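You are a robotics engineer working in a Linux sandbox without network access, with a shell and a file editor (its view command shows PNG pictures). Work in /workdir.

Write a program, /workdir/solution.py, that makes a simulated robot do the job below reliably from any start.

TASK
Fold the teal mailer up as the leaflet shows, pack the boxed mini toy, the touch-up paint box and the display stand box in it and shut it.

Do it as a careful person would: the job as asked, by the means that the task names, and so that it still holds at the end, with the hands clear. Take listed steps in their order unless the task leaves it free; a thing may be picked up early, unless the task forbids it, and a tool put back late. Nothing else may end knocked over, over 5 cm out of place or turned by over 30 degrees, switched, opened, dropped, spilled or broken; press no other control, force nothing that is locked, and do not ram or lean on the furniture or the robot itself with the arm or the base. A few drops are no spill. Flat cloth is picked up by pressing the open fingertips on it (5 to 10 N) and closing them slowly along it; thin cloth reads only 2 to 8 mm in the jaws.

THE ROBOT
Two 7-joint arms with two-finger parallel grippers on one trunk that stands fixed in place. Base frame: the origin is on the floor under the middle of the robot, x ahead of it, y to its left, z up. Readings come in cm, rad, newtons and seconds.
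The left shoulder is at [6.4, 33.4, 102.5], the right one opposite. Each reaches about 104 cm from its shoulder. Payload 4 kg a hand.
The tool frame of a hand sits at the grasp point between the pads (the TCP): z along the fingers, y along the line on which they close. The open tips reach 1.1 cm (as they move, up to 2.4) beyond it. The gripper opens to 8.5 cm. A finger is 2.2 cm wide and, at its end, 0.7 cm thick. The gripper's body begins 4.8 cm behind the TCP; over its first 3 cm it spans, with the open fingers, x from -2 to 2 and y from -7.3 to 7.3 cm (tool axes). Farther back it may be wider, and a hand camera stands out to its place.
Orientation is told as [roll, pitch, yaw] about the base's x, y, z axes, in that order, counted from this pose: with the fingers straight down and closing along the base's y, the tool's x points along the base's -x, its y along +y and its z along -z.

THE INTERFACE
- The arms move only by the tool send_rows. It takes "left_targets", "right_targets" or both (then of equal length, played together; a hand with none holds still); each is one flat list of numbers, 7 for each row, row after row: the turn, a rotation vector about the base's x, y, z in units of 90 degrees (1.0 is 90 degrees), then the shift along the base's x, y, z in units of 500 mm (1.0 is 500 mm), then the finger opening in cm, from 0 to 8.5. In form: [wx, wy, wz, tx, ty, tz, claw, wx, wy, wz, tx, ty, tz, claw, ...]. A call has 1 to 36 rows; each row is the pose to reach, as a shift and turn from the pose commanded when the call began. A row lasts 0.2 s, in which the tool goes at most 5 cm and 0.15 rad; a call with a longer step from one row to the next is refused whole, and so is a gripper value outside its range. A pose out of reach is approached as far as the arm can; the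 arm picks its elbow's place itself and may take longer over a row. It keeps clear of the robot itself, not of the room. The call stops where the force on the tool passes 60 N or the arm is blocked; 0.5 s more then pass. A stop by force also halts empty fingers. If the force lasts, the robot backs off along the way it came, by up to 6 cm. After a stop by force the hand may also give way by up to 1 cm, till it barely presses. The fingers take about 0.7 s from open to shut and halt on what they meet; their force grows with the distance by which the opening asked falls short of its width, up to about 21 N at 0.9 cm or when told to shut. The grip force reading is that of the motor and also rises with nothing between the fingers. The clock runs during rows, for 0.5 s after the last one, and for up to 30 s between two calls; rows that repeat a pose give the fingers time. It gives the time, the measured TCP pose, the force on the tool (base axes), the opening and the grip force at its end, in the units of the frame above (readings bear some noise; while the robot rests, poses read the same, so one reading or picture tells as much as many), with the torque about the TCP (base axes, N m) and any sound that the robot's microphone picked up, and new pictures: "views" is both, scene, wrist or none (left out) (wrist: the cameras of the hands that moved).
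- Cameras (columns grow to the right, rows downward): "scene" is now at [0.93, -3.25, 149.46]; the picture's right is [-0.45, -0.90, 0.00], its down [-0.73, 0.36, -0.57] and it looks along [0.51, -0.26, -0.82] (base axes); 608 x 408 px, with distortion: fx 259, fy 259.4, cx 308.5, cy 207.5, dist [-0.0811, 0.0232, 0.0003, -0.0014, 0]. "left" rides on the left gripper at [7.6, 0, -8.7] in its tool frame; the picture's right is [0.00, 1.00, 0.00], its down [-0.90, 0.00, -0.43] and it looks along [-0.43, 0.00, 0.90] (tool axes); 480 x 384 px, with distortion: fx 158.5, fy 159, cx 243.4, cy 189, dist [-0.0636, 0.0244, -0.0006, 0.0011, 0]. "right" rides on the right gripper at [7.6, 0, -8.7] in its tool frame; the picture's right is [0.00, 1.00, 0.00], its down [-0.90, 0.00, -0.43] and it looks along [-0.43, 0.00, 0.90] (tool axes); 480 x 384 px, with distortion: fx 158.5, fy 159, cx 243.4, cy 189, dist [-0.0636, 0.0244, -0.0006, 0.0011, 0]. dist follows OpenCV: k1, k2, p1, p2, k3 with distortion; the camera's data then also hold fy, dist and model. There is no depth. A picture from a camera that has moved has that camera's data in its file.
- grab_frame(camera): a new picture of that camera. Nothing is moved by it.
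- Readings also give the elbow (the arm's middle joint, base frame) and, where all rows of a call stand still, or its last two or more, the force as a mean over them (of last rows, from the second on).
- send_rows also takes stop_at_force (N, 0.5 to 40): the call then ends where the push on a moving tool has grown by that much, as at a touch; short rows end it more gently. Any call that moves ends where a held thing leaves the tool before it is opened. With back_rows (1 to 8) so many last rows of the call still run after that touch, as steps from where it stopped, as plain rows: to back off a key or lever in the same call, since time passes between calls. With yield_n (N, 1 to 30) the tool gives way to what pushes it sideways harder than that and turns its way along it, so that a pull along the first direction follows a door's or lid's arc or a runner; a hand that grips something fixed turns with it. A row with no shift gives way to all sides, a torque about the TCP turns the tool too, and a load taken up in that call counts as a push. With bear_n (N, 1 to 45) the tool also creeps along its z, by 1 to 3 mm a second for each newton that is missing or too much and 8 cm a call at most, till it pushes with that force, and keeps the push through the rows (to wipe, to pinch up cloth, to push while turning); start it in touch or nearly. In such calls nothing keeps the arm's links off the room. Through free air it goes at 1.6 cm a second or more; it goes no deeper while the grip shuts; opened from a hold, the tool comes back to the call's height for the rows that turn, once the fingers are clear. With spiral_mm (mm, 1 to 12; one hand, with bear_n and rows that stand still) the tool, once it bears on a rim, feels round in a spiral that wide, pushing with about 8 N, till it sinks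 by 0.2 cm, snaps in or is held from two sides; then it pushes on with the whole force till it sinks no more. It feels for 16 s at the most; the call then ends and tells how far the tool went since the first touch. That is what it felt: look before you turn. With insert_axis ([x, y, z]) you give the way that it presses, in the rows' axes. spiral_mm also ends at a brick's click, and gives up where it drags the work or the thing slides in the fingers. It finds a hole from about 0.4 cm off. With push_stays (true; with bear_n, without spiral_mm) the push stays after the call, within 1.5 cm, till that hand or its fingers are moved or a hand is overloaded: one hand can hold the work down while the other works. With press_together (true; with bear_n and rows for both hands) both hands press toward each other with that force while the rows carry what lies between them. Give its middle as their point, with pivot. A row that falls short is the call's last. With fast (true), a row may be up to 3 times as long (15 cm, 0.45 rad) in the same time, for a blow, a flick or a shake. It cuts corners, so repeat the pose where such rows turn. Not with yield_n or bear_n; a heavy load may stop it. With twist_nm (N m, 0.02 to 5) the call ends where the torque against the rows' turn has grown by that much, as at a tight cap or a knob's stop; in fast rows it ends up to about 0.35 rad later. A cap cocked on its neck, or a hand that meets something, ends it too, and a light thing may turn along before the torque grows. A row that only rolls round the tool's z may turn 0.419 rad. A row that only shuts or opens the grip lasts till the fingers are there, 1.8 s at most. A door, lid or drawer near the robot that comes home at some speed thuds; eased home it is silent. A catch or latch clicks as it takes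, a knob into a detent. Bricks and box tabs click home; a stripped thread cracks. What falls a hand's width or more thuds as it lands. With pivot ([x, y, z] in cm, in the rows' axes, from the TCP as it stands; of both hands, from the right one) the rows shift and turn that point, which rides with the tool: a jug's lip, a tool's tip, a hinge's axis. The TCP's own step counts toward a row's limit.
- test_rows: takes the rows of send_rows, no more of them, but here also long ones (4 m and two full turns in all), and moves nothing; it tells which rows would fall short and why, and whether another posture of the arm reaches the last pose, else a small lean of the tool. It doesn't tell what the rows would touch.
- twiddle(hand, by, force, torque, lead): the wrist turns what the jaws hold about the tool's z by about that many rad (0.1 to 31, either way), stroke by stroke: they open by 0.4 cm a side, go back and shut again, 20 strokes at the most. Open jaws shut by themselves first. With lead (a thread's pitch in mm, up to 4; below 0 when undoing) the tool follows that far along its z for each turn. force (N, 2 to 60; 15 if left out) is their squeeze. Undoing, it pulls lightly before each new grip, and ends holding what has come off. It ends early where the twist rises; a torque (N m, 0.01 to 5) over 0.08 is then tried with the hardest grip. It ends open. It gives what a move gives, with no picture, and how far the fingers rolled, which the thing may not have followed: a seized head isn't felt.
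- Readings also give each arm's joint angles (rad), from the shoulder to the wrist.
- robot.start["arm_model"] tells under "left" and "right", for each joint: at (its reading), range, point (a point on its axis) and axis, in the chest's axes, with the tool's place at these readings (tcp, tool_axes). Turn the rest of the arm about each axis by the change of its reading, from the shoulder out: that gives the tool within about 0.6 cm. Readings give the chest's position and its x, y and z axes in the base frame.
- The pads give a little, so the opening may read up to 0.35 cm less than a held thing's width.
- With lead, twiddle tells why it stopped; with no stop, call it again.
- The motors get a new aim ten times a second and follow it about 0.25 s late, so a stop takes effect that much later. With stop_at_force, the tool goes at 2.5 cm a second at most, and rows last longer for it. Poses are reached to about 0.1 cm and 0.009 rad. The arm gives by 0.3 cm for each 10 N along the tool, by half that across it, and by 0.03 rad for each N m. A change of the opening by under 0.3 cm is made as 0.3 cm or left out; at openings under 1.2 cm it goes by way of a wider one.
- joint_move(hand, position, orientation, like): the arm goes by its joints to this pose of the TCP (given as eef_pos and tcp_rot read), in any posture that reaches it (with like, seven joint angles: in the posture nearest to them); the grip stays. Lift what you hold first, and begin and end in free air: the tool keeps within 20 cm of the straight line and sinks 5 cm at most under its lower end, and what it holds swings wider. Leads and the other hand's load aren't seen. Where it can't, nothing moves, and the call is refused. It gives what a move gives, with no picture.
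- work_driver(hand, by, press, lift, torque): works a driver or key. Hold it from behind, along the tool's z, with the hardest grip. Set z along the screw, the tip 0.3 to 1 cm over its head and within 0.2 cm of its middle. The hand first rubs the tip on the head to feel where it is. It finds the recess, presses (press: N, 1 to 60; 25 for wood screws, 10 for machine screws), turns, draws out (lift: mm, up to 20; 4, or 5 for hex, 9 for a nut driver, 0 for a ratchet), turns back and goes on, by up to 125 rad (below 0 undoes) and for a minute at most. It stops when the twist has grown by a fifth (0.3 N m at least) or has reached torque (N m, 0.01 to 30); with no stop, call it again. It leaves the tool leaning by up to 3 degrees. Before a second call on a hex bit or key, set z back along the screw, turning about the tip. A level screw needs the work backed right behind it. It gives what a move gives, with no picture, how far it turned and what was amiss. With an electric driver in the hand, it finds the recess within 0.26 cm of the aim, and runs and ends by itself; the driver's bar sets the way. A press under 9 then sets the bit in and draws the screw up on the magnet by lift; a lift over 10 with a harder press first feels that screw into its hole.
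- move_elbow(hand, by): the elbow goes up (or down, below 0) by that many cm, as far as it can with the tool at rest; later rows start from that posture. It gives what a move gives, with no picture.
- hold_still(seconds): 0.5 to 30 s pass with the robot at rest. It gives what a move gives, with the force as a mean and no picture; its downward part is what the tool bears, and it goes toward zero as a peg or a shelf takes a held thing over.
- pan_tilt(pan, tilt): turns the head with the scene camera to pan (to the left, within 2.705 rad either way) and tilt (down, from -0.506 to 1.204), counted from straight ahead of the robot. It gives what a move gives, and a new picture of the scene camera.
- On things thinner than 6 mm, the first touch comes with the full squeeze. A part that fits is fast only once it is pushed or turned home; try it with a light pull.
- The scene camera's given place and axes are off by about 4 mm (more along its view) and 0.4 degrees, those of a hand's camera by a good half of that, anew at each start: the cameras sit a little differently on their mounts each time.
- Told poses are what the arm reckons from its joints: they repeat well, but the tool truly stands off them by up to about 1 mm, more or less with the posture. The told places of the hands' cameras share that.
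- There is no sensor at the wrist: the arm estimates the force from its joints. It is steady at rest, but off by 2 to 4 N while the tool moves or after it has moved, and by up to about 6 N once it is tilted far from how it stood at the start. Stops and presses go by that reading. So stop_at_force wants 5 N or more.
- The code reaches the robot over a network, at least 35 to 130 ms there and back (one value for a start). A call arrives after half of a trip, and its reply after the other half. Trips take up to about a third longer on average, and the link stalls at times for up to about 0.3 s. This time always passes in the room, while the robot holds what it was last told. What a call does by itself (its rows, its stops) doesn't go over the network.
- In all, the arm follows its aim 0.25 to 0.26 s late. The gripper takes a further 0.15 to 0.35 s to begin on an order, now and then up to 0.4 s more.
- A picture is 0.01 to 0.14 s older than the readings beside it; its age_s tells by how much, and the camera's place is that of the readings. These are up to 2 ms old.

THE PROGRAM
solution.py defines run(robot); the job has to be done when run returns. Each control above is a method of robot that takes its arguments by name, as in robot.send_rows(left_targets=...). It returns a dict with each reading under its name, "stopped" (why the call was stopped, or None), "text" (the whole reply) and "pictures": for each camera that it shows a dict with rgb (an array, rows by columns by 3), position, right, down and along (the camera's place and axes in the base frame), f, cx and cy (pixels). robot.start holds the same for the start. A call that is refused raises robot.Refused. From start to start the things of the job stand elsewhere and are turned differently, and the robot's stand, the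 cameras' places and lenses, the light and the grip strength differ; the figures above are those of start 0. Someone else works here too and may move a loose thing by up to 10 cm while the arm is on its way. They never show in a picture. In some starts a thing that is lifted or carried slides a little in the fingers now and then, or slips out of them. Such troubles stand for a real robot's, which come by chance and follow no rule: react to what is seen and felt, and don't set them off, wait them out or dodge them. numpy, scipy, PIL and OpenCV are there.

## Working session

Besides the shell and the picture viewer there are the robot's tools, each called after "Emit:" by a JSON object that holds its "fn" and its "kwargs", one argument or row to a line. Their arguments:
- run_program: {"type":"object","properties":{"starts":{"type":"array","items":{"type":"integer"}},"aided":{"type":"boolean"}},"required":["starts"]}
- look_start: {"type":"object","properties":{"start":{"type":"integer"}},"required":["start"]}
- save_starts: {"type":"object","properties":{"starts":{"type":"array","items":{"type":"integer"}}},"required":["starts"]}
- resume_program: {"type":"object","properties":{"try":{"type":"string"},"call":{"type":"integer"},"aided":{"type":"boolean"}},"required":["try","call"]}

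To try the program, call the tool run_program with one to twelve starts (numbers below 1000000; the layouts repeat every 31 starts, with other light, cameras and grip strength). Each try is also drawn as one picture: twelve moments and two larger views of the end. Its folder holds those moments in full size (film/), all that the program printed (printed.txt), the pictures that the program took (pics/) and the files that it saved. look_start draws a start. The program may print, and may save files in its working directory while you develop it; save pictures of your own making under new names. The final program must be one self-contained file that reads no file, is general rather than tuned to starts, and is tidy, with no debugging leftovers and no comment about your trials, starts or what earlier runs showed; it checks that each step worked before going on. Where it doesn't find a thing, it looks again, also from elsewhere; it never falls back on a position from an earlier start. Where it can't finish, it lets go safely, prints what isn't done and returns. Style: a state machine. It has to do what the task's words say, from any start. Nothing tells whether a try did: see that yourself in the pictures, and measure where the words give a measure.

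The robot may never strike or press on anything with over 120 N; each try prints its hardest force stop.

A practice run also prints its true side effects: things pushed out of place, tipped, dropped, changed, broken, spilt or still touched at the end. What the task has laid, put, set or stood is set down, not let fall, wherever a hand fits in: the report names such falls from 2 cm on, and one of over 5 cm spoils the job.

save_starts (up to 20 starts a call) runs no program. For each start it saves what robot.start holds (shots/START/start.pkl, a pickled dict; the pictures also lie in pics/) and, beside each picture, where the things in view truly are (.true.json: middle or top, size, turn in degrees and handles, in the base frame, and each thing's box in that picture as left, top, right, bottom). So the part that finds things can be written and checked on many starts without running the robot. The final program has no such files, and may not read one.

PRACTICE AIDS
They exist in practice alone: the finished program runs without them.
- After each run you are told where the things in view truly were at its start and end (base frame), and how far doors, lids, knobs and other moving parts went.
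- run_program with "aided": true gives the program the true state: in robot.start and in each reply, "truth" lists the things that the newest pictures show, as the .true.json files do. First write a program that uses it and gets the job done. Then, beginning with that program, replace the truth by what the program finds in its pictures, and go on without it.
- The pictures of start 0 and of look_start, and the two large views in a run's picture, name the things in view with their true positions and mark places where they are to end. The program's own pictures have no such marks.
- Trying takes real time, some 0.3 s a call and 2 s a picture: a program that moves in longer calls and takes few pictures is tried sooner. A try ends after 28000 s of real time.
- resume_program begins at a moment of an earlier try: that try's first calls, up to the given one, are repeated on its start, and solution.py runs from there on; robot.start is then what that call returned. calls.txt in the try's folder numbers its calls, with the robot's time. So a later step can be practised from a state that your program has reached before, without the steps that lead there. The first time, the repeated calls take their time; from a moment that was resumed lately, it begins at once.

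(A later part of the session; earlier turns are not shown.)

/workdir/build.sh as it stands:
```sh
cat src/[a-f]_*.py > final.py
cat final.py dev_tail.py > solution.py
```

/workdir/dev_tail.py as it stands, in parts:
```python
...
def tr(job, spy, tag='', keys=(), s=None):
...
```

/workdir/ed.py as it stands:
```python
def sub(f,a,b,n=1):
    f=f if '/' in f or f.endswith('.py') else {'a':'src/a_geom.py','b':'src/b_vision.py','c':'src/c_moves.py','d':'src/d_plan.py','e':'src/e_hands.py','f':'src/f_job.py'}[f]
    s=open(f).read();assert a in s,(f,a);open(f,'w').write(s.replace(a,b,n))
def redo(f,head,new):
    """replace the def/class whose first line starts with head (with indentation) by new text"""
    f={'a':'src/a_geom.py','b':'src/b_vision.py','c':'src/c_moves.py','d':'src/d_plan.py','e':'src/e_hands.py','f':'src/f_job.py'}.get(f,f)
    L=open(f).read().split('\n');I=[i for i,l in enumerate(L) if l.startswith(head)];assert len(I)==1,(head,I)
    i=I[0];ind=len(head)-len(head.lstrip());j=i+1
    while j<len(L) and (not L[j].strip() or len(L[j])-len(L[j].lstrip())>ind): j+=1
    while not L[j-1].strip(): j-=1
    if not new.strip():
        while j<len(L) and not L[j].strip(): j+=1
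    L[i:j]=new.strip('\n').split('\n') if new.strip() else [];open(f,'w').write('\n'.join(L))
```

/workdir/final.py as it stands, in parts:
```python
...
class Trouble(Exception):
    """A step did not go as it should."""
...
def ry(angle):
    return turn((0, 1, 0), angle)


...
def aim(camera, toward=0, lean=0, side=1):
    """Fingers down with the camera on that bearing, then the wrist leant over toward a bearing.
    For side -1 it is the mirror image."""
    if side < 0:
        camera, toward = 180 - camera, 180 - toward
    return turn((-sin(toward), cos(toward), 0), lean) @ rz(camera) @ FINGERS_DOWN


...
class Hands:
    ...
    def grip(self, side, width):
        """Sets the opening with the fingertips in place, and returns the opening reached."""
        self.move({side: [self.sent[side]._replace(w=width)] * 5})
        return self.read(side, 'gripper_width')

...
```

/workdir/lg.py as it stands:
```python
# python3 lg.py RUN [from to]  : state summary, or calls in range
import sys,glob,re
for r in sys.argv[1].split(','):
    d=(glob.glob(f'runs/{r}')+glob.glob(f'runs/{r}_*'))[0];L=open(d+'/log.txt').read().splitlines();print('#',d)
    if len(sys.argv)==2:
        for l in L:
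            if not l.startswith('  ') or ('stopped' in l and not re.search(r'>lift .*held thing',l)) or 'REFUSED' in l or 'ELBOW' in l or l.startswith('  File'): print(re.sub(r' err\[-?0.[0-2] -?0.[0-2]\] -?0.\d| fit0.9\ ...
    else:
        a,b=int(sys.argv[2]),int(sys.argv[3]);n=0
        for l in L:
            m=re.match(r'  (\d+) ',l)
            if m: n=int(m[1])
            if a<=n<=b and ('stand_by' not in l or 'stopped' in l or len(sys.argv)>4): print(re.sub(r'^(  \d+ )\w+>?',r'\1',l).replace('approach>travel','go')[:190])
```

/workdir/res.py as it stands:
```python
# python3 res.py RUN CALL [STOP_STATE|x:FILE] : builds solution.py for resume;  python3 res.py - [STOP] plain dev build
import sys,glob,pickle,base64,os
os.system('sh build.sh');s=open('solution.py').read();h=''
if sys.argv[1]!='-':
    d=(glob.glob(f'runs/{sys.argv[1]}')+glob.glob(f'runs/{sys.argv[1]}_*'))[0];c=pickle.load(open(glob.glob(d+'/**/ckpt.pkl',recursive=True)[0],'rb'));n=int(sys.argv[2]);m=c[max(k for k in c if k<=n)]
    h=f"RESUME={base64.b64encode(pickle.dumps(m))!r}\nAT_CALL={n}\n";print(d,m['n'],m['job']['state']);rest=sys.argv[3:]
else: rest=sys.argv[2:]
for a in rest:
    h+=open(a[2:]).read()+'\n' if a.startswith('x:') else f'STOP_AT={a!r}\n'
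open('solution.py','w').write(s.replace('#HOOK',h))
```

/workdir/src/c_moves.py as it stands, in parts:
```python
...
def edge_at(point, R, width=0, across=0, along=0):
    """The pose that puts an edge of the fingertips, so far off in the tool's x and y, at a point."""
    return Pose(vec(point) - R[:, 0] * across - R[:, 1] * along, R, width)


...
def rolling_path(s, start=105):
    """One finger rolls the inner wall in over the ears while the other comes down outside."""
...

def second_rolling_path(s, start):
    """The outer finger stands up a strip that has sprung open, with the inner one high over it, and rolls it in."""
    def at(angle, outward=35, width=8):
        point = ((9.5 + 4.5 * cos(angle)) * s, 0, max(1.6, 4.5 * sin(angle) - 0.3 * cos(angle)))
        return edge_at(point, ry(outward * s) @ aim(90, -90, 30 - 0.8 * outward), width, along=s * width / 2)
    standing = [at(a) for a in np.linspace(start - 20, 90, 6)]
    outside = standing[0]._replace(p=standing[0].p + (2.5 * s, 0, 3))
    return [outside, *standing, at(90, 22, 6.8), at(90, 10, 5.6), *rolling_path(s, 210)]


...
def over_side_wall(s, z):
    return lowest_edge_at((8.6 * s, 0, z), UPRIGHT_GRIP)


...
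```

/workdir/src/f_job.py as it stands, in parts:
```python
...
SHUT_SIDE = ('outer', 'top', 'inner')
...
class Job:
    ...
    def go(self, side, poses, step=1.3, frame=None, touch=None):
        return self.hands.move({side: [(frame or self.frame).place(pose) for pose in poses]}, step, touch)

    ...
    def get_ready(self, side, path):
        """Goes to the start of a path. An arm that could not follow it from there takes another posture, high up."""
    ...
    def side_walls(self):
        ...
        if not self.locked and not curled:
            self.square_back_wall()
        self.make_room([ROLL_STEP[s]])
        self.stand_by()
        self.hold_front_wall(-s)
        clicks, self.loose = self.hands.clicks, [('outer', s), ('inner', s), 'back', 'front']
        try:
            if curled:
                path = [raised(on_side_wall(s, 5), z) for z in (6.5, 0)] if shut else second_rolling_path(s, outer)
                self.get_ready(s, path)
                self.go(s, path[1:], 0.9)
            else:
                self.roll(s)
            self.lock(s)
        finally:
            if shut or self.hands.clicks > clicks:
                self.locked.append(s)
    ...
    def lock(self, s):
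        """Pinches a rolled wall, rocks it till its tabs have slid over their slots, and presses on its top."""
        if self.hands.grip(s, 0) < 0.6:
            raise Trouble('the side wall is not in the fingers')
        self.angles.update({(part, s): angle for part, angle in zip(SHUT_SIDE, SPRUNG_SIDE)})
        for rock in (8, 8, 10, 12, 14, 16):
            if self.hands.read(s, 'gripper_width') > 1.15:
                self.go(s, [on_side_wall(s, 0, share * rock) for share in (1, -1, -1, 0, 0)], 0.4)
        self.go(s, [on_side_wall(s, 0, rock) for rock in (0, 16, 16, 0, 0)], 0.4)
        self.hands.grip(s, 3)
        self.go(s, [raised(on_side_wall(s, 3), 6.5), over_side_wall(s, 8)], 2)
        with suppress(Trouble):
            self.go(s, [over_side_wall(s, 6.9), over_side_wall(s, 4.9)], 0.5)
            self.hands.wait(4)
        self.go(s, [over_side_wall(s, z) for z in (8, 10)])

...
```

Emit:
{"fn": "resume_program", "kwargs": {
  "try": "runs/062_start49",
  "call": 216,
  "aided": true
}}

```text
start 49: the program ran to its end; ended at 602 s after 72 calls; force stops 0; side effects: mailer left side is still touched; mailer left roll is still touched; mailer left inner is still touched; picture: runs/066_start49/film.png
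truly, at the start (base frame, cm): teal mailer middle [58.9, -0.2, 74.1], turned -26.0 degrees; boxed mini toy middle [48.3, 26.0, 75.3], turned 23.0 degrees; teal mailer inside top [59.1, 0.1, 74.3], turned -26.0 degrees; touch-up paint box middle [85.6, 6.9, 74.9], turned -122.0 degrees; display stand box middle [82.0, 0.5, 74.8], turned -121.0 degrees; teal mailer front wall middle [54.9, -8.6, 74.1], turned to 0.0 degrees (shut 90.0, open 0.0); teal mailer left front ear middle [44.4, -3.4, 74.1], turned to -0.0 degrees (shut 90.0, open 0.0); teal mailer right front ear middle [65.6, -13.6, 74.1], turned to -0.0 degrees (shut 90.0, open 0.0); teal mailer left outer wall middle [47.7, 5.2, 74.1], turned to 0.0 degrees (shut 90.0, open 0.0); teal mailer left lid wing middle [57.4, 21.0, 74.1], turned to 0.0 degrees (shut 90.0, open 0.0); teal mailer right outer wall middle [70.2, -5.6, 74.1], turned to 0.0 degrees (shut 90.0, open 0.0); teal mailer left back ear middle [52.3, 13.1, 74.1], turned to 0.0 degrees (shut 90.0, open 0.0); teal mailer left wall top middle [44.5, 6.7, 74.1], turned to 0.0 degrees (shut 90.0, open 0.0); teal mailer right wall top middle [73.4, -7.1, 74.1], turned to 0.0 degrees (shut 90.0, open 0.0); teal mailer back wall middle [63.0, 8.2, 74.1], turned to -0.0 degrees (shut 90.0, open 0.0); teal mailer left inner wall middle [41.4, 8.1, 74.1], turned to 0.0 degrees (shut 90.0, open 0.0)
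truly, at the end (base frame, cm): teal mailer middle [43.7, 22.2, 84.0], turned -154.0 degrees; boxed mini toy middle [56.9, 35.8, 75.3], turned -88.0 degrees; teal mailer inside top [43.7, 21.9, 84.3], turned -154.0 degrees; touch-up paint box middle [69.6, 34.3, 74.9], turned -124.0 degrees; display stand box middle [82.0, 0.5, 74.8], turned -121.0 degrees; teal mailer left inner wall middle [49.4, 27.5, 95.3], turned to 106.8 degrees (shut 90.0, open 0.0); teal mailer left outer wall middle [51.5, 26.8, 91.9], turned to 35.6 degrees (shut 90.0, open 0.0); teal mailer left wall top middle [52.4, 28.1, 95.1], turned to 3.4 degrees (shut 90.0, open 0.0); teal mailer left back ear middle [49.5, 22.5, 93.0], turned to 81.7 degrees (shut 90.0, open 0.0); teal mailer left lid wing middle [45.2, 21.1, 101.4], turned to 30.9 degrees (shut 90.0, open 0.0); teal mailer front wall middle [40.2, 29.0, 84.2], turned to 74.8 degrees (shut 90.0, open 0.0); teal mailer back wall middle [43.2, 16.5, 88.5], turned to 81.7 degrees (shut 90.0, open 0.0); teal mailer lid middle [38.0, 16.2, 96.0], turned to -1.0 degrees (shut 90.0, open 0.0); teal mailer right front ear middle [33.5, 23.2, 80.5], turned to 84.4 degrees (shut 90.0, open 0.0); teal mailer right back ear middle [35.3, 15.5, 82.7], turned to 79.6 degrees (shut 90.0, open 0.0); teal mailer tuck flap middle [33.0, 15.8, 103.2], turned to -0.0 degrees (shut 90.0, open 0.0)
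truly, parts that move: teal mailer front wall turns from 90 (shut) to 0 (open) degrees: 0 at the start, 0 to 92.2 on the way, 74.8 at the end; teal mailer left front ear turns from 90 (shut) to 0 (open) degrees: -0 at the start, -0 to 89 on the way, 82.7 at the end; teal mailer right front ear turns from 90 (shut) to 0 (open) degrees: -0 at the start, -0 to 85.8 on the way, 84.4 at the end; teal mailer left outer wall turns from 90 (shut) to 0 (open) degrees: 0 at the start, 0 to 70.9 on the way, 35.6 at the end; teal mailer left lid wing turns from 90 (shut) to 0 (open) degrees: 0 at the start, 0 to 35 on the way, 30.9 at the end; teal mailer right outer wall turns from 90 (shut) to 0 (open) degrees: 0 at the start, 0 to 24.5 on the way, 9.4 at the end; teal mailer left back ear turns from 90 (shut) to 0 (open) degrees: 0 at the start, 0 to 99.7 on the way, 81.7 at the end; teal mailer left wall top turns from 90 (shut) to 0 (open) degrees: 0 at the start, -1.7 to 40.9 on the way, 3.4 at the end
start    220 d[0.1 0.0]-0.7 oL=41.2 tL=39.6 iL=65.4 back=nan front=89.7 tip[9.01 8.41] F[-0 0 -3] w0.00 clicks0
M(55.6 4.9 -70) err[0.1 0.0] 0.6 front=87/85 back=87/86 oL=40/41 iL=76/65
side walls: the mailer does not look as it should
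recovering: the mailer does not look as it should
side walls: the mailer has moved
recovering: the mailer does not look as it should
Not done: side walls, pack, lid place, wings, flap, shut, press home
```

```bash
cd /workdir && python3 lg.py 066_start49 226 300 | grep -v hold_front
```

```text
# runs/066_start49
  235 get_ready>travel>make_way>follow l12 p[-35.2 -6.1 27.0] F[1 -1 -0] w0.00
  236 get_ready>travel>make_way>unwind r0 p[3.8 -6.2 4.0] F[0 -1 2] w0.27 l0 p[-35.2 -6.1 27.0] F[-0 -1 -2] w0.00
  237 get_ready>travel>follow l21 p[-13.0 -0.1 6.9] F[-2 1 0] w8.09
  239  l31 p[-8.7 -0.3 2.9] F[2 -1 -1] w6.73 g33.7
  240 lock>grip l5 p[-8.8 -0.3 2.9] F[2 -1 -1] w6.73 g33.5
  241 lock l13 p[-8.9 -0.2 2.7] F[3 2 -0] w6.73 g32.2
  242 lock l13 p[-9.0 -0.2 2.7] F[-1 1 -1] w6.73 g32.9
  243 lock l14 p[-9.0 -0.2 2.7] F[-2 1 -0] w6.76 g32.2
  244 lock l17 p[-9.1 -0.3 2.7] F[0 1 -3] w6.76 g31.3
  245 lock l21 p[-9.0 -0.2 2.7] F[-1 -1 -3] w6.76 g31.0
  246 lock l22 p[-9.1 -0.3 2.7] F[-1 1 -3] w6.84 g30.1
  247 lock l13 p[-9.0 -0.3 2.8] F[-1 -1 -3] w6.76 g31.5
  248 lock>grip l6 p[-9.0 -0.2 2.7] F[-1 -1 -2] w6.76 g31.4
  249 lock l6 p[-8.5 0.4 9.2] F[1 -5 -7] w6.61 g29.6
  250 lock l8 p[-8.6 0.6 6.4] F[-2 -4 1] w6.61 g30.6
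  251 lock>wait r0 p[3.7 -5.7 4.5] F[0 3 7] w0.27 l0 p[-8.6 0.5 6.4] F[-2 -4 1] w6.61 g29.6
  252 lock l5 p[-8.5 0.5 11.1] F[0 -5 -14] w6.61 g30.5
  253 release_front_wall r10 p[3.8 -6.6 10.0] F[1 -1 -2] w4.56
!! side walls 264 Trouble('the mailer does not look as it should')
== side walls 228-264 t549 M(55.6 4.9 -70) err[20.3 5.4] 83.6 tilt39 front=87/75 back=87/82 oL=52/36 tL=37/3 iL=66/107 wL=0/31
!! side walls 275 Trouble('the mailer has moved')
== side walls 273-275 t584 M(55.6 4.9 -70) err[20.3 5.4] 83.6 tilt39 front=87/75 back=87/82 oL=52/36 tL=37/3 iL=66/107 wL=0/31
  276 let_go>grip r6 p[3.8 -6.6 11.5] F[3 -1 -1] w7.03
  277 let_go r5 p[7.2 -6.6 16.3] F[2 0 0] w7.03
  278 let_go>lift r1 p[7.2 -6.6 16.3] F[2 -0 0] w7.03
real 572 s
```

```bash
cd /workdir && cat > tmp/e4.py <<'E'
from ed import *
redo('c','def second_rolling_path(','''
def second_rolling_path(s):
    """The outer finger stands up a strip that has sprung open, with the inner one high over it, and rolls it in."""
    def at(x, z, outward, width):
        return edge_at((x * s, 0, z), ry(outward * s) @ aim(90, -90, 28 - 0.6 * outward), width, along=s * width / 2)
    return [at(18, 3.3, 45, 8.4), at(9.5, 3.3, 45, 8.4), at(9.5, 3.8, 30, 7), at(9.5, 4.1, 18, 5.7),
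            at(9.5, 4.2, 10, 5.3), *rolling_path(s, 210)]
''')
sub('f',"second_rolling_path(s, outer)","second_rolling_path(s)")
sub('f',"""        if self.hands.grip(s, 0) < 0.6:
            raise Trouble('the side wall""","""        if not 0.6 < self.hands.grip(s, 0) < 4:
            raise Trouble('the side wall""")
E
PYTHONPATH=. python3 tmp/e4.py; grep -h "roll>grip" runs/0[56]*/log.txt | grep -o " w[0-9.]*" | sort | uniq -c | tr '\n' ' '
cat > x1.py <<'E'
def experiment(job, spy):
    h = job.hands; s = -1; K = [('outer', s), ('top', s), ('inner', s)]
    job.go(s, [over_side_wall(s, 10)])
    job.angles.update({(part, s): angle for part, angle in zip(SHUT_SIDE, (41, 40, 65))})
    tr(job, spy, 'start', K, s)
    path = second_rolling_path(s)
    job.get_ready(s, path)
    for i, p in enumerate(path[1:]):
        job.go(s, [p], 0.9); tr(job, spy, str(i), K, s)
    h.grip(s, 0); tr(job, spy, 'pinch', K, s)
E
python3 res.py 062_start49 216 x:x1.py
```

```text
      3  w0.27       1  w0.28       3  w0.30       5  w0.32       2  w0.33       1  w0.43       2  w0.91       9  w0.92       1  w0.93       1  w0.96       1  w2.37       1  w2.40       1  w2.41       1  w2.43       1  w2.48 runs/062_start49 181 ears
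```

Emit:
{"fn": "resume_program", "kwargs": {
  "try": "runs/062_start49",
  "call": 216,
  "aided": true
}}

```text
start 49: the program ran to its end; ended at 462 s after 24 calls; force stops 0; side effects: mailer front is still touched; mailer left dust is still touched; mailer left side is still touched; mailer left roll is still touched; mailer left inner is still touched; picture: runs/067_start49/film.png
truly, at the start (base frame, cm): teal mailer middle [58.9, -0.2, 74.1], turned -26.0 degrees; boxed mini toy middle [48.3, 26.0, 75.3], turned 23.0 degrees; teal mailer inside top [59.1, 0.1, 74.3], turned -26.0 degrees; touch-up paint box middle [85.6, 6.9, 74.9], turned -122.0 degrees; display stand box middle [82.0, 0.5, 74.8], turned -121.0 degrees; teal mailer front wall middle [54.9, -8.6, 74.1], turned to 0.0 degrees (shut 90.0, open 0.0); teal mailer left front ear middle [44.4, -3.4, 74.1], turned to -0.0 degrees (shut 90.0, open 0.0); teal mailer right front ear middle [65.6, -13.6, 74.1], turned to -0.0 degrees (shut 90.0, open 0.0); teal mailer left outer wall middle [47.7, 5.2, 74.1], turned to 0.0 degrees (shut 90.0, open 0.0); teal mailer left lid wing middle [57.4, 21.0, 74.1], turned to 0.0 degrees (shut 90.0, open 0.0); teal mailer right outer wall middle [70.2, -5.6, 74.1], turned to 0.0 degrees (shut 90.0, open 0.0); teal mailer left back ear middle [52.3, 13.1, 74.1], turned to 0.0 degrees (shut 90.0, open 0.0); teal mailer left wall top middle [44.5, 6.7, 74.1], turned to 0.0 degrees (shut 90.0, open 0.0); teal mailer right wall top middle [73.4, -7.1, 74.1], turned to 0.0 degrees (shut 90.0, open 0.0); teal mailer back wall middle [63.0, 8.2, 74.1], turned to -0.0 degrees (shut 90.0, open 0.0); teal mailer left inner wall middle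 [41.4, 8.1, 74.1], turned to 0.0 degrees (shut 90.0, open 0.0)
truly, at the end (base frame, cm): teal mailer middle [55.0, 5.5, 74.2], turned -70.0 degrees; boxed mini toy middle [56.9, 35.8, 75.3], turned -88.0 degrees; teal mailer inside top [55.4, 5.6, 74.3], turned -70.0 degrees; touch-up paint box middle [69.6, 34.3, 74.9], turned -124.0 degrees; teal mailer left inner wall middle [52.3, 12.8, 80.4], turned to 109.1 degrees (shut 90.0, open 0.0); teal mailer left outer wall middle [51.6, 14.9, 77.3], turned to 76.9 degrees (shut 90.0, open 0.0); teal mailer left front ear middle [48.7, 12.8, 77.2], turned to 88.8 degrees (shut 90.0, open 0.0); teal mailer left wall top middle [51.3, 15.6, 80.7], turned to 4.5 degrees (shut 90.0, open 0.0); teal mailer left back ear middle [56.2, 13.8, 77.3], turned to 125.5 degrees (shut 90.0, open 0.0); teal mailer front wall middle [49.2, 3.4, 77.3], turned to 90.3 degrees (shut 90.0, open 0.0); teal mailer right front ear middle [55.0, -4.4, 77.2], turned to 85.0 degrees (shut 90.0, open 0.0); teal mailer left lid wing middle [57.5, 14.3, 86.9], turned to 108.9 degrees (shut 90.0, open 0.0); teal mailer back wall middle [60.9, 7.6, 77.3], turned to 88.1 degrees (shut 90.0, open 0.0); teal mailer right back ear middle [61.6, -2.2, 77.3], turned to 80.0 degrees (shut 90.0, open 0.0); teal mailer right outer wall middle [59.3, -6.3, 74.2], turned to 0.8 degrees (shut 90.0, open 0.0); teal mailer lid middle [62.0, 8.0, 86.4], turned to -8.9 degrees (shut 90.0, open 0.0)
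truly, parts that move: teal mailer front wall turns from 90 (shut) to 0 (open) degrees: 0 at the start, 0 to 92.1 on the way, 90.3 at the end; teal mailer left front ear turns from 90 (shut) to 0 (open) degrees: -0 at the start, -0 to 88.8 on the way, 88.8 at the end; teal mailer right front ear turns from 90 (shut) to 0 (open) degrees: -0 at the start, -0 to 85.2 on the way, 85 at the end; teal mailer left outer wall turns from 90 (shut) to 0 (open) degrees: 0 at the start, 0 to 76.9 on the way, 76.9 at the end; teal mailer left lid wing turns from 90 (shut) to 0 (open) degrees: 0 at the start, 0 to 108.9 on the way, 108.9 at the end; teal mailer right outer wall turns from 90 (shut) to 0 (open) degrees: 0 at the start, 0 to 5.9 on the way, 0.8 at the end; teal mailer left back ear turns from 90 (shut) to 0 (open) degrees: 0 at the start, 0 to 125.6 on the way, 125.5 at the end; teal mailer left wall top turns from 90 (shut) to 0 (open) degrees: 0 at the start, 0 to 40.9 on the way, 4.5 at the end
start    218 d[0.1 0.0]-0.7 oL=41.2 tL=39.6 iL=65.4 tip[9.01 8.41] F[-0 0 -3] w0.00 clicks0
0        222 d[0.5 0.1]-1.7 oL=75.3 tL=39.4 iL=65.3 tip[4.42 6.86] F[-7 2 3] w8.47 clicks0
1        224 d[0.7 0.4]-2.7 oL=63.2 tL=39.5 iL=65.5 tilt4 tip[5.93 7.70] F[-6 0 -2] w7.07 clicks0
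2        226 d[0.8 0.3]-2.7 oL=52.3 tL=24.4 iL=94.6 tilt7 tip[7.18 6.72] F[-17 2 -1] w6.38 clicks0
3        228 d[0.6 0.1]-0.7 oL=65.9 tL=18.0 iL=96.3 tilt6 tip[5.74 6.55] F[-6 2 -3] w6.31 clicks0
4        230 d[0.4 0.1]-0.7 oL=66.3 tL=24.3 iL=90.2 tilt2 tip[5.63 6.50] F[0 1 1] w6.23 clicks0
5        232 d[0.2 -0.1]0.3 oL=68.7 tL=9.2 iL=104.5 tilt1 tip[5.53 6.42] F[3 1 7] w6.23 clicks0
6        234 d[0.2 -0.1]0.3 oL=68.2 tL=9.2 iL=104.6 tilt1 tip[5.58 6.44] F[4 3 14] w6.23 clicks0
7        236 d[0.1 -0.1]0.3 oL=67.4 tL=9.2 iL=104.8 tip[5.67 6.47] F[7 4 17] w6.23 clicks0
8        238 d[-0.5 -0.3]0.3 oL=76.8 tL=5.0 iL=108.4 tip[4.72 5.85] F[8 3 6] w6.19 clicks0
pinch    240 d[-0.5 -0.3]0.3 oL=76.9 tL=4.5 iL=109.1 tip[4.72 5.82] F[7 2 7] w6.19 clicks0
```

```bash
cd /workdir && cat > tmp/e4.py <<'E'
from ed import *
redo('c','def second_rolling_path(','''
def second_rolling_path(s):
    """The outer finger stands up a strip that has sprung open, with the inner one high over it, and rolls it in."""
    def at(x, z, outward, width):
        return edge_at((x * s, 0, z), ry(outward * s) @ aim(90, -90, 24), width, along=s * width / 2)
    return [at(18, 3.4, 45, 8.4), at(9.4, 3.4, 45, 8.4), at(9.4, 3.8, 30, 7), at(9.4, 4.1, 18, 5.5),
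            at(9.4, 4.2, 10, 5), *rolling_path(s, 210)]
''')
E
PYTHONPATH=. python3 tmp/e4.py; sed -i "s/('inner', s)\]$/('inner', s), ('wing', s), ('back ear', s)]/" x1.py; python3 res.py 062_start49 216 x:x1.py
```

```text
runs/062_start49 181 ears
```

Emit:
{"fn": "resume_program", "kwargs": {
  "try": "runs/062_start49",
  "call": 216,
  "aided": true
}}

```text
start 49: the program ran to its end; ended at 465 s after 24 calls; force stops 0; side effects: mailer front is still touched; mailer left side is still touched; mailer left inner is still touched; picture: runs/068_start49/film.png
truly, at the start (base frame, cm): teal mailer middle [58.9, -0.2, 74.1], turned -26.0 degrees; boxed mini toy middle [48.3, 26.0, 75.3], turned 23.0 degrees; teal mailer inside top [59.1, 0.1, 74.3], turned -26.0 degrees; touch-up paint box middle [85.6, 6.9, 74.9], turned -122.0 degrees; display stand box middle [82.0, 0.5, 74.8], turned -121.0 degrees; teal mailer front wall middle [54.9, -8.6, 74.1], turned to 0.0 degrees (shut 90.0, open 0.0); teal mailer left front ear middle [44.4, -3.4, 74.1], turned to -0.0 degrees (shut 90.0, open 0.0); teal mailer right front ear middle [65.6, -13.6, 74.1], turned to -0.0 degrees (shut 90.0, open 0.0); teal mailer left outer wall middle [47.7, 5.2, 74.1], turned to 0.0 degrees (shut 90.0, open 0.0); teal mailer left lid wing middle [57.4, 21.0, 74.1], turned to 0.0 degrees (shut 90.0, open 0.0); teal mailer right outer wall middle [70.2, -5.6, 74.1], turned to 0.0 degrees (shut 90.0, open 0.0); teal mailer left back ear middle [52.3, 13.1, 74.1], turned to 0.0 degrees (shut 90.0, open 0.0); teal mailer left wall top middle [44.5, 6.7, 74.1], turned to 0.0 degrees (shut 90.0, open 0.0); teal mailer right wall top middle [73.4, -7.1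, 74.1], turned to 0.0 degrees (shut 90.0, open 0.0); teal mailer back wall middle [63.0, 8.2, 74.1], turned to -0.0 degrees (shut 90.0, open 0.0); teal mailer left inner wall middle [41.4, 8.1, 74.1], turned to 0.0 degrees (shut 90.0, open 0.0)
truly, at the end (base frame, cm): teal mailer middle [55.4, 5.1, 74.2], turned -70.0 degrees; boxed mini toy middle [56.9, 35.8, 75.3], turned -88.0 degrees; teal mailer inside top [55.8, 5.2, 74.3], turned -70.0 degrees; touch-up paint box middle [69.6, 34.3, 74.9], turned -124.0 degrees; teal mailer left inner wall middle [52.5, 13.3, 77.6], turned to 114.6 degrees (shut 90.0, open 0.0); teal mailer left outer wall middle [52.3, 13.9, 77.3], turned to 90.2 degrees (shut 90.0, open 0.0); teal mailer left wall top middle [52.4, 13.6, 80.6], turned to 65.3 degrees (shut 90.0, open 0.0); teal mailer left front ear middle [49.2, 12.4, 77.2], turned to 89.7 degrees (shut 90.0, open 0.0); teal mailer left back ear middle [55.9, 14.9, 77.5], turned to 89.7 degrees (shut 90.0, open 0.0); teal mailer right front ear middle [55.3, -4.7, 77.2], turned to 84.9 degrees (shut 90.0, open 0.0); teal mailer front wall middle [49.6, 3.0, 77.3], turned to 89.8 degrees (shut 90.0, open 0.0); teal mailer right back ear middle [62.2, -2.5, 77.5], turned to 80.0 degrees (shut 90.0, open 0.0); teal mailer right outer wall middle [59.6, -6.7, 74.2], turned to 0.5 degrees (shut 90.0, open 0.0); teal mailer left lid wing middle [58.8, 17.5, 86.5], turned to 1.3 degrees (shut 90.0, open 0.0); teal mailer back wall middle [61.5, 7.3, 77.3], turned to 83.5 degrees (shut 90.0, open 0.0); teal mailer right wall top middle [60.8, -9.9, 74.2], turned to 1.1 degrees (shut 90.0, open 0.0)
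truly, parts that move: teal mailer front wall turns from 90 (shut) to 0 (open) degrees: 0 at the start, 0 to 89.9 on the way, 89.8 at the end; teal mailer left front ear turns from 90 (shut) to 0 (open) degrees: -0 at the start, -0 to 89.7 on the way, 89.7 at the end; teal mailer right front ear turns from 90 (shut) to 0 (open) degrees: -0 at the start, -0 to 84.9 on the way, 84.9 at the end; teal mailer left outer wall turns from 90 (shut) to 0 (open) degrees: 0 at the start, 0 to 90.2 on the way, 90.2 at the end; teal mailer left lid wing turns from 90 (shut) to 0 (open) degrees: 0 at the start, 0 to 1.3 on the way, 1.3 at the end; teal mailer right outer wall turns from 90 (shut) to 0 (open) degrees: 0 at the start, 0 to 0.6 on the way, 0.5 at the end; teal mailer left back ear turns from 90 (shut) to 0 (open) degrees: 0 at the start, 0 to 89.7 on the way, 89.7 at the end; teal mailer left wall top turns from 90 (shut) to 0 (open) degrees: 0 at the start, 0 to 65.3 on the way, 65.3 at the end
start    218 d[0.1 0.0]-0.7 oL=41.2 tL=39.6 iL=65.4 wL=1.3 beL=81.5 tip[9.01 8.41] F[-0 0 -3] w0.00 clicks0
0        222 d[0.2 0.0]-0.7 oL=88.8 tL=39.4 iL=65.3 wL=1.3 beL=89.3 tip[2.98 5.53] F[-5 1 -1] w8.47 clicks0
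1        224 d[0.3 0.1]-0.7 oL=86.3 tL=39.4 iL=65.2 wL=1.3 beL=88.8 tip[3.22 5.81] F[-2 1 -3] w7.07 clicks0
2        226 d[0.1 0.0]-0.7 oL=88.0 tL=41.5 iL=67.9 wL=1.3 beL=89.2 tip[3.17 5.11] F[-2 -0 -2] w5.59 clicks0
3        228 d[0.1 0.0]-0.7 oL=88.1 tL=45.1 iL=74.0 wL=1.3 beL=89.2 tip[3.53 4.10] F[-2 -1 -2] w5.02 clicks0
4        230 d[0.1 0.1]-0.7 oL=84.6 tL=44.6 iL=84.5 wL=1.3 beL=88.5 tip[4.31 3.50] F[2 -2 -2] w6.04 clicks0
5        232 d[0.0 -0.0]0.3 oL=87.0 tL=46.4 iL=95.8 wL=1.3 beL=89.0 tip[5.12 2.23] F[1 -1 -1] w5.13 clicks0
6        234 d[0.1 0.1]0.3 oL=88.4 tL=54.7 iL=100.7 wL=1.3 beL=89.3 tip[6.21 1.28] F[2 0 -1] w3.76 clicks0
7        236 d[0.0 -0.0]0.3 oL=89.4 tL=61.5 iL=108.0 wL=1.3 beL=89.5 tip[7.60 0.69] F[1 -0 -3] w2.28 clicks0
8        238 d[0.0 -0.0]0.3 oL=89.9 tL=64.5 iL=112.3 wL=1.3 beL=89.6 tip[8.37 0.55] F[1 -2 -3] w1.52 clicks0
pinch    240 d[0.0 -0.0]0.3 oL=90.2 tL=65.3 iL=114.6 wL=1.3 beL=89.7 tip[8.70 0.52] F[2 -2 -3] w0.91 clicks0
```

```bash
cd /workdir && sed -i 's/at(18, 3.4, 45, 8.4), at(9.4, 3.4, 45, 8.4)/at(18, 3.4, 45, 8.4), at(9.4, 3.4, 45, 8.4)/' src/c_moves.py
cat mall.sh; python3 res.py - && (OMP_NUM_THREADS=1 timeout 550 python3 smoke.py 3 2>&1 | tail -15); nproc
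```

```text
export OMP_NUM_THREADS=1 OPENBLAS_NUM_THREADS=1
echo $@ | tr ' ' '\n' | xargs -P2 -I{} sh -c 'python3 mock2.py {} > tmp/m_{} 2>&1'
for n in $@; do grep -v "^The mailer" tmp/m_$n | uniq | cut -c1-330; done
Traceback (most recent call last):
  File "/workdir/smoke.py", line 42, in <module>
    for n in sys.argv[1:]: main(int(n))
                           ~~~~^^^^^^^^
  File "/workdir/smoke.py", line 41, in main
    j.run();print(n,f'calls {r.n} cpu {time.time()-t0:.0f}s',dict(j.tries))
    ~~~~~^^
  File "src/f_job.py", line 42, in run
    self.state = self.states[self.state]() or self.state
                 ~~~~~~~~~~~~~~~~~~~~~~~^^
  File "src/f_job.py", line 533, in side_walls
    self.lock(s)
    ~~~~~~~~~^^^
TypeError: SJob.lock() missing 1 required positional argument: 'c'
2
```

```bash
cd /workdir && cat smoke.py mock2.py; cat build.sh
```

```text
# offline smoke test with the real vision code on crude rendered pictures:  python3 smoke.py N
exec(open('mock2.py').read().split("exec(compile(open('mockjob.py')")[0])
COL={'boxed mini toy':(215,110,35),'touch-up paint box':(120,60,160),'display stand box':(215,190,60)}
def grab_frame(s,camera):
    j=s.job;pic=dict(s.start['pictures'][camera]);pic['dist']=[0]*5
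    if camera!='scene':
        p,R=s.cmd[camera];pic.update(position=p+R@(7.6,0,-8.7),right=R@(0,1,0),down=R@(-.902,0,-.432),along=R@(-.432,0,.902))
    v=View(pic,[]);img=np.full(pic['rgb'].shape,110,np.uint8);t=s.table
    def draw(P,c):
        P=np.vstack([np.linspace(a,b,12) for a in P for b in P]);P=P[(P-v.position)@v.axes[2]>2]
        if len(P)>2: cv2.fillConvexPoly(img,cv2.convexHull((np.clip(v.project(P),-4000,4000)*16).astype(np.int32)),c,cv2.LINE_AA,4)
    draw(t.frame.to_base(box_corners((0,0,-2.5),(t.width,t.depth,0))),(200,148,86));draw(t.leaflet,(235,235,235))
    L=[(o,(30,140,150)) for o in mailer_outlines(*s.world())]+[(f.to_base(item_corners(ITEMS[k])),COL[k]) for k,f in s.items.items()]
    for o,c in sorted(L,key=lambda e:-length(e[0].mean(0)-v.position)): draw(o,c)
    pic['rgb']=img;return {'pictures':{camera:pic}}
Robot.grab_frame=grab_frame
real=ear_angles
class SJob(Job):
    def look(s):
        s.robot.now=s.frame if s.state!='survey' else s.robot.now[0],{**s.robot.now[1],**{k:v for k,v in s.angles.items()},'rocked':0};return Job.look(s)
    def pick(s,name,grasp):
        s.picking=name;Job.pick(s,name,grasp);s.picking=None;s.held=name;del s.robot.items[name]
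    def put_down(s,*a,**k):
        if s.carried:
            g=s.carried;side=g.side;p=s.hands.sent[side];s.robot.items[s.held]=Frame(*p.p[:2],unaim(p.R)[0]-unaim(g.pose.R)[0])
        return Job.put_down(s,*a,**k)
    def drag(s,side,a,b):
        shift=b.origin-a.origin
        if s.state!='overhang':
            k=min(s.robot.items,key=lambda k:length(s.robot.items[k].origin-s.hands.sent[side].p));f=s.robot.items[k];s.robot.items[k]=Frame(*(f.origin+shift)[:2],f.yaw)
        Job.drag(s,side,a,b)
    def ears(s):
        global ear_angles
        real(s.seen,s.frame,s.angles);ear_angles=lambda v,f,a:{e:a.get(e,0) for e in product(('front ear','back ear'),SIDES)};return Job.ears(s)
    def lock(s,side,c):
        s.hands.clicks+=2;Job.lock(s,side,c)
def main(n):
    r=Robot(n);j=r.job=SJob(r);j.hands=MHands(r);j.note=[];m=r.T['teal mailer'];r.now=Frame(*m['centre'][:2],m['yaw']),{}
    r.world=lambda:r.now;r.items={k:Frame(*r.T[k]['centre'][:2],r.T[k]['yaw']) for k in ITEMS}
    r.table=Table(View(r.start['pictures']['scene'],j.hands.solids()),r.now[0]);t0=time.time()
    j.run();print(n,f'calls {r.n} cpu {time.time()-t0:.0f}s',dict(j.tries))
for n in sys.argv[1:]: main(int(n))
# offline kinematic run of the job with ideal vision/physics:  python3 mock2.py 0 1 2 ...
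import sys,pickle,json,time,glob,numpy as np
np.set_printoptions(suppress=True,linewidth=200,precision=1)
for f in sorted(glob.glob('src/[a-f]_*.py')): exec(compile(open(f).read(),f,'exec'))
def start(n):
    st=pickle.load(open(f'shots/{n}/start.pkl','rb'));T={}
    for c in['scene','left','right']:
        for t in json.load(open(f'shots/{n}/pics/000_{c}.true.json'))['things']: T[t['name']]=t
    return st,T
quiet=print
class Robot:
    class Refused(Exception): pass
    def __init__(s,n):
        s.start,s.T=start(n);s.s=dict(s.start,text='');s.arm={h:Arm(s.start,h) for h in HAND.values()};s.n=0;s.rows=0;s.warn={}
        s.cmd={h:(vec(s.start[h+'_eef_pos']),tool_axes(s.start[h+'_tcp_rot'])) for h in s.arm}
    def hand(s,h):
        p,R=s.cmd[h];w=min(8.5,s.s[h+'_gripper_width']);return Pose(p+R[:,2]*tip_length(w),R,w)
    def tell(s,kind,val):
        import traceback
        who='>'.join(x.name for x in traceback.extract_stack()[:-2] if x.name not in('run','<module>','go','move','main','grip') and x.filename!='mockjob.py')[:60]
        k=(who,kind);s.warn[k]=min(s.warn.get(k,99),val)
    def send_rows(s,**k):
        s.n+=1;c0=dict(s.cmd);rows={h:vec(k[h+'_targets']).reshape(-1,7) for h in s.arm if h+'_targets' in k}
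        import traceback
        free=any(x.name in('travel','make_way') for x in traceback.extract_stack());job=s.job
        sc=job.scenery(getattr(job,'picking',None)) if free and job.frame else None
        for h,r in rows.items():
            d=np.diff(np.vstack([np.zeros(7),r]),axis=0)
            if length(d[:,3:6]).max()*50>5: s.tell('STEP',0)
        for i in range(len(next(iter(rows.values())))):
            s.rows+=1
            for h,r in rows.items():
                p,R=c0[h];x=r[i];s.cmd[h]=p+x[3:6]*50,Rotation.from_rotvec(x[:3]*np.pi/2).as_matrix()@R;s.s[h+'_gripper_width']=x[6]
                q,e=s.arm[h].inverse(s.hand(h),s.s[h+'_joint angles']);s.s[h+'_joint angles']=q
                s.s[h+'_elbow']=s.arm[h].forward(q)[2][3];s.s[h+'_eef_pos']=s.cmd[h][0];s.s[h+'_tcp_rot']=Rotation.from_matrix(s.cmd[h][1]@READING_AXES).as_euler('xyz')
                if e>6e-3: s.tell(h[0]+' ik',-e*30)
                for j in(0,2,4,6):
                    if abs(q[j])>3.03: s.tell(h[0]+f' j{j+1}',3.05-abs(q[j]))
                if job.table:
                    g=job.table.gap(hand_points(s.hand(h))).min()
                    if g<.5: s.tell(h[0]+' leaflet',g)
                    g=job.table.gap(s.arm[h].links(q)).min()-5.5
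                    if g<.5: s.tell(h[0]+' arm-leaflet',g)
                if job.frame:
                    if i==0: card=job.card()
                    g=length(s.arm[h].links(q,14)[:,None]-card[card[:,2]>85]).min(initial=99)-5.5
                    if g<.5: s.tell(h[0]+' arm-card',g)
                if sc is not None:
                    g=hand_gap(s.hand(h),sc)
                    if g<.15: s.tell(h[0]+' scenery',g)
            l,r=s.hand('left'),s.hand('right');a,b=(s.arm[h].links(s.s[h+'_joint angles']) for h in('left','right'))
            g=min(hand_gap(l,hand_points(r).reshape(-1,3)),hand_gap(l,b)-5.5,hand_gap(r,a)-5.5,length(a[:,None]-b).min()-11)
            if g<1: s.tell('hands',g)
        return dict(s.s)
    def test_rows(s,**k):
        (h,r),=k.items();h=h[:-8];r=vec(r).reshape(-1,7);assert len(r)<=36;q=s.s[h+'_joint angles'];p,R=s.cmd[h];bad=0
        for x in r:
            Rr=Rotation.from_rotvec(x[:3]*np.pi/2).as_matrix()@R;q,e=s.arm[h].inverse(Pose(p+x[3:6]*50+Rr[:,2]*tip_length(x[6]),Rr,x[6]),q);bad|=np.abs(q).max()>3.08
        if bad: s.job.note.append('R'+h[0]+':'+s.job.state)
        return {'text':'fall short'*int(bad)}
    def __getattr__(s,n): return lambda **k: dict(s.s)
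class MHands(Hands):
    def unwind(s,side,pose,like=EASY_POSTURE):
        h=HAND[side];s.robot.job.note.append('U'+h[0]+(str(like) if like is not EASY_POSTURE else ''));s.readings[h+'_joint angles']=s.robot.s[h+'_joint angles']=s.arms[side].inverse(s.robot.hand(h),s.arms[side].inverse(s.robot.hand(h),like,like)[0],like)[0]
    def force(s,side): return vec(0,0,20)
    def grip(s,side,w):
        Hands.grip(s,side,w);return w+.9 if w>1 else .3+.4*(s.sent[side].p[2]<76.5)
    def read(s,side,name):
        return 2 if name=='gripper_force' else Hands.read(s,side,name)
    def clasp(s,side,w):
        s.grip(side,w-.1);return True
exec(compile(open('mockjob.py').read(),'mockjob.py','exec'))
def main(n):
    r=Robot(n);j=r.job=MJob(r);j.hands=MHands(r);t0=time.time();j.note=[]
    j.run();print(n,f'calls {r.n} rows {r.rows} cpu {time.time()-t0:.0f}s',*j.note)
    for kind in sorted({k[1] for k in r.warn}):
        w=sorted((v,k[0]) for k,v in r.warn.items() if k[1]==kind);print('     ',kind,'; '.join('%s %.1f'%(b,a) for a,b in w[:2]),f'+{len(w)-2}'*(len(w)>2))
    return j
if __name__=='__main__':
    for n in sys.argv[1:]: main(int(n))
cat src/[a-f]_*.py > final.py
cat final.py dev_tail.py > solution.py
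```

```bash
cd /workdir && cat mockjob.py | grep -n "lock" ; sed -i 's/    def lock(s,side,c):/    def lock(s,side):/; s/Job.lock(s,side,c)/Job.lock(s,side)/' smoke.py mockjob.py; grep -n -A2 "def lock" mockjob.py; (OMP_NUM_THREADS=1 timeout 550 python3 smoke.py 3 2>&1 | tail -8) & sh mall.sh 19 5 ; wait
```

```text
37:    def lock(s,side,c):
38:        s.hands.clicks+=2;Job.lock(s,side,c)
45:            if footprint_gap(way_between(s.frame,p),LOW_PARTS if not s.locked else BOX_PARTS,c).min()<0: s.note.append('HIT '+k.split()[-2])
37:    def lock(s,side):
38-        s.hands.clicks+=2;Job.lock(s,side)
39-    def front_wall(s):
19 calls 417 rows 3418 cpu 98s park mini park paint NOPARK stand fetch stand [-2. -4.] Ul park stand edge(58 25 -16)r3.4 back(43 28 -91)r-11.7/-4.1 ears(37 30 -136)r-9.9/-6.9 side(45 32 -76)r-11.6/-5.1 Ul Ul lid (43 28 -116)r-8.1/0.4 Ul
      l arm-leaflet clear_the_way>shift_item>park>pick>travel>make_way>follow 0.4; clear_the_way>stand_by>travel>follow 0.4 
      l j5 pack>set_in>pick>travel>make_way>follow -0.1; pack>stand_by>travel>follow -0.1 
      l j7 clear_the_way>stand_by>travel>follow -0.7; clear_the_way>shift_item>park>pick>travel>make_way>follow -0.7 +2
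      r scenery side_walls>stand_by>travel>follow 0.1 
5 calls 289 rows 2548 cpu 66s NOPARK stand fetch stand [-5.  1.] park stand edge(45 -20 -84)r1.3 work(54 -11 -79)r3.8/4.3
      l scenery side_walls>stand_by>travel>follow 0.1 
The mailer is folded, packed and shut.
3 calls 290 cpu 99s {'survey': 1, 'clear the way': 3, 'overhang': 2, 'back crease': 2, 'front wall': 2, 'work place': 2, 'back wall': 4, 'ears': 3, 'side walls': 3, 'pack': 4, 'lid place': 1, 'wings': 3, 'flap': 2, 'shut': 2, 'press home': 1}
```

```bash
cd /workdir && python3 res.py -
```

```text
(no output)
```

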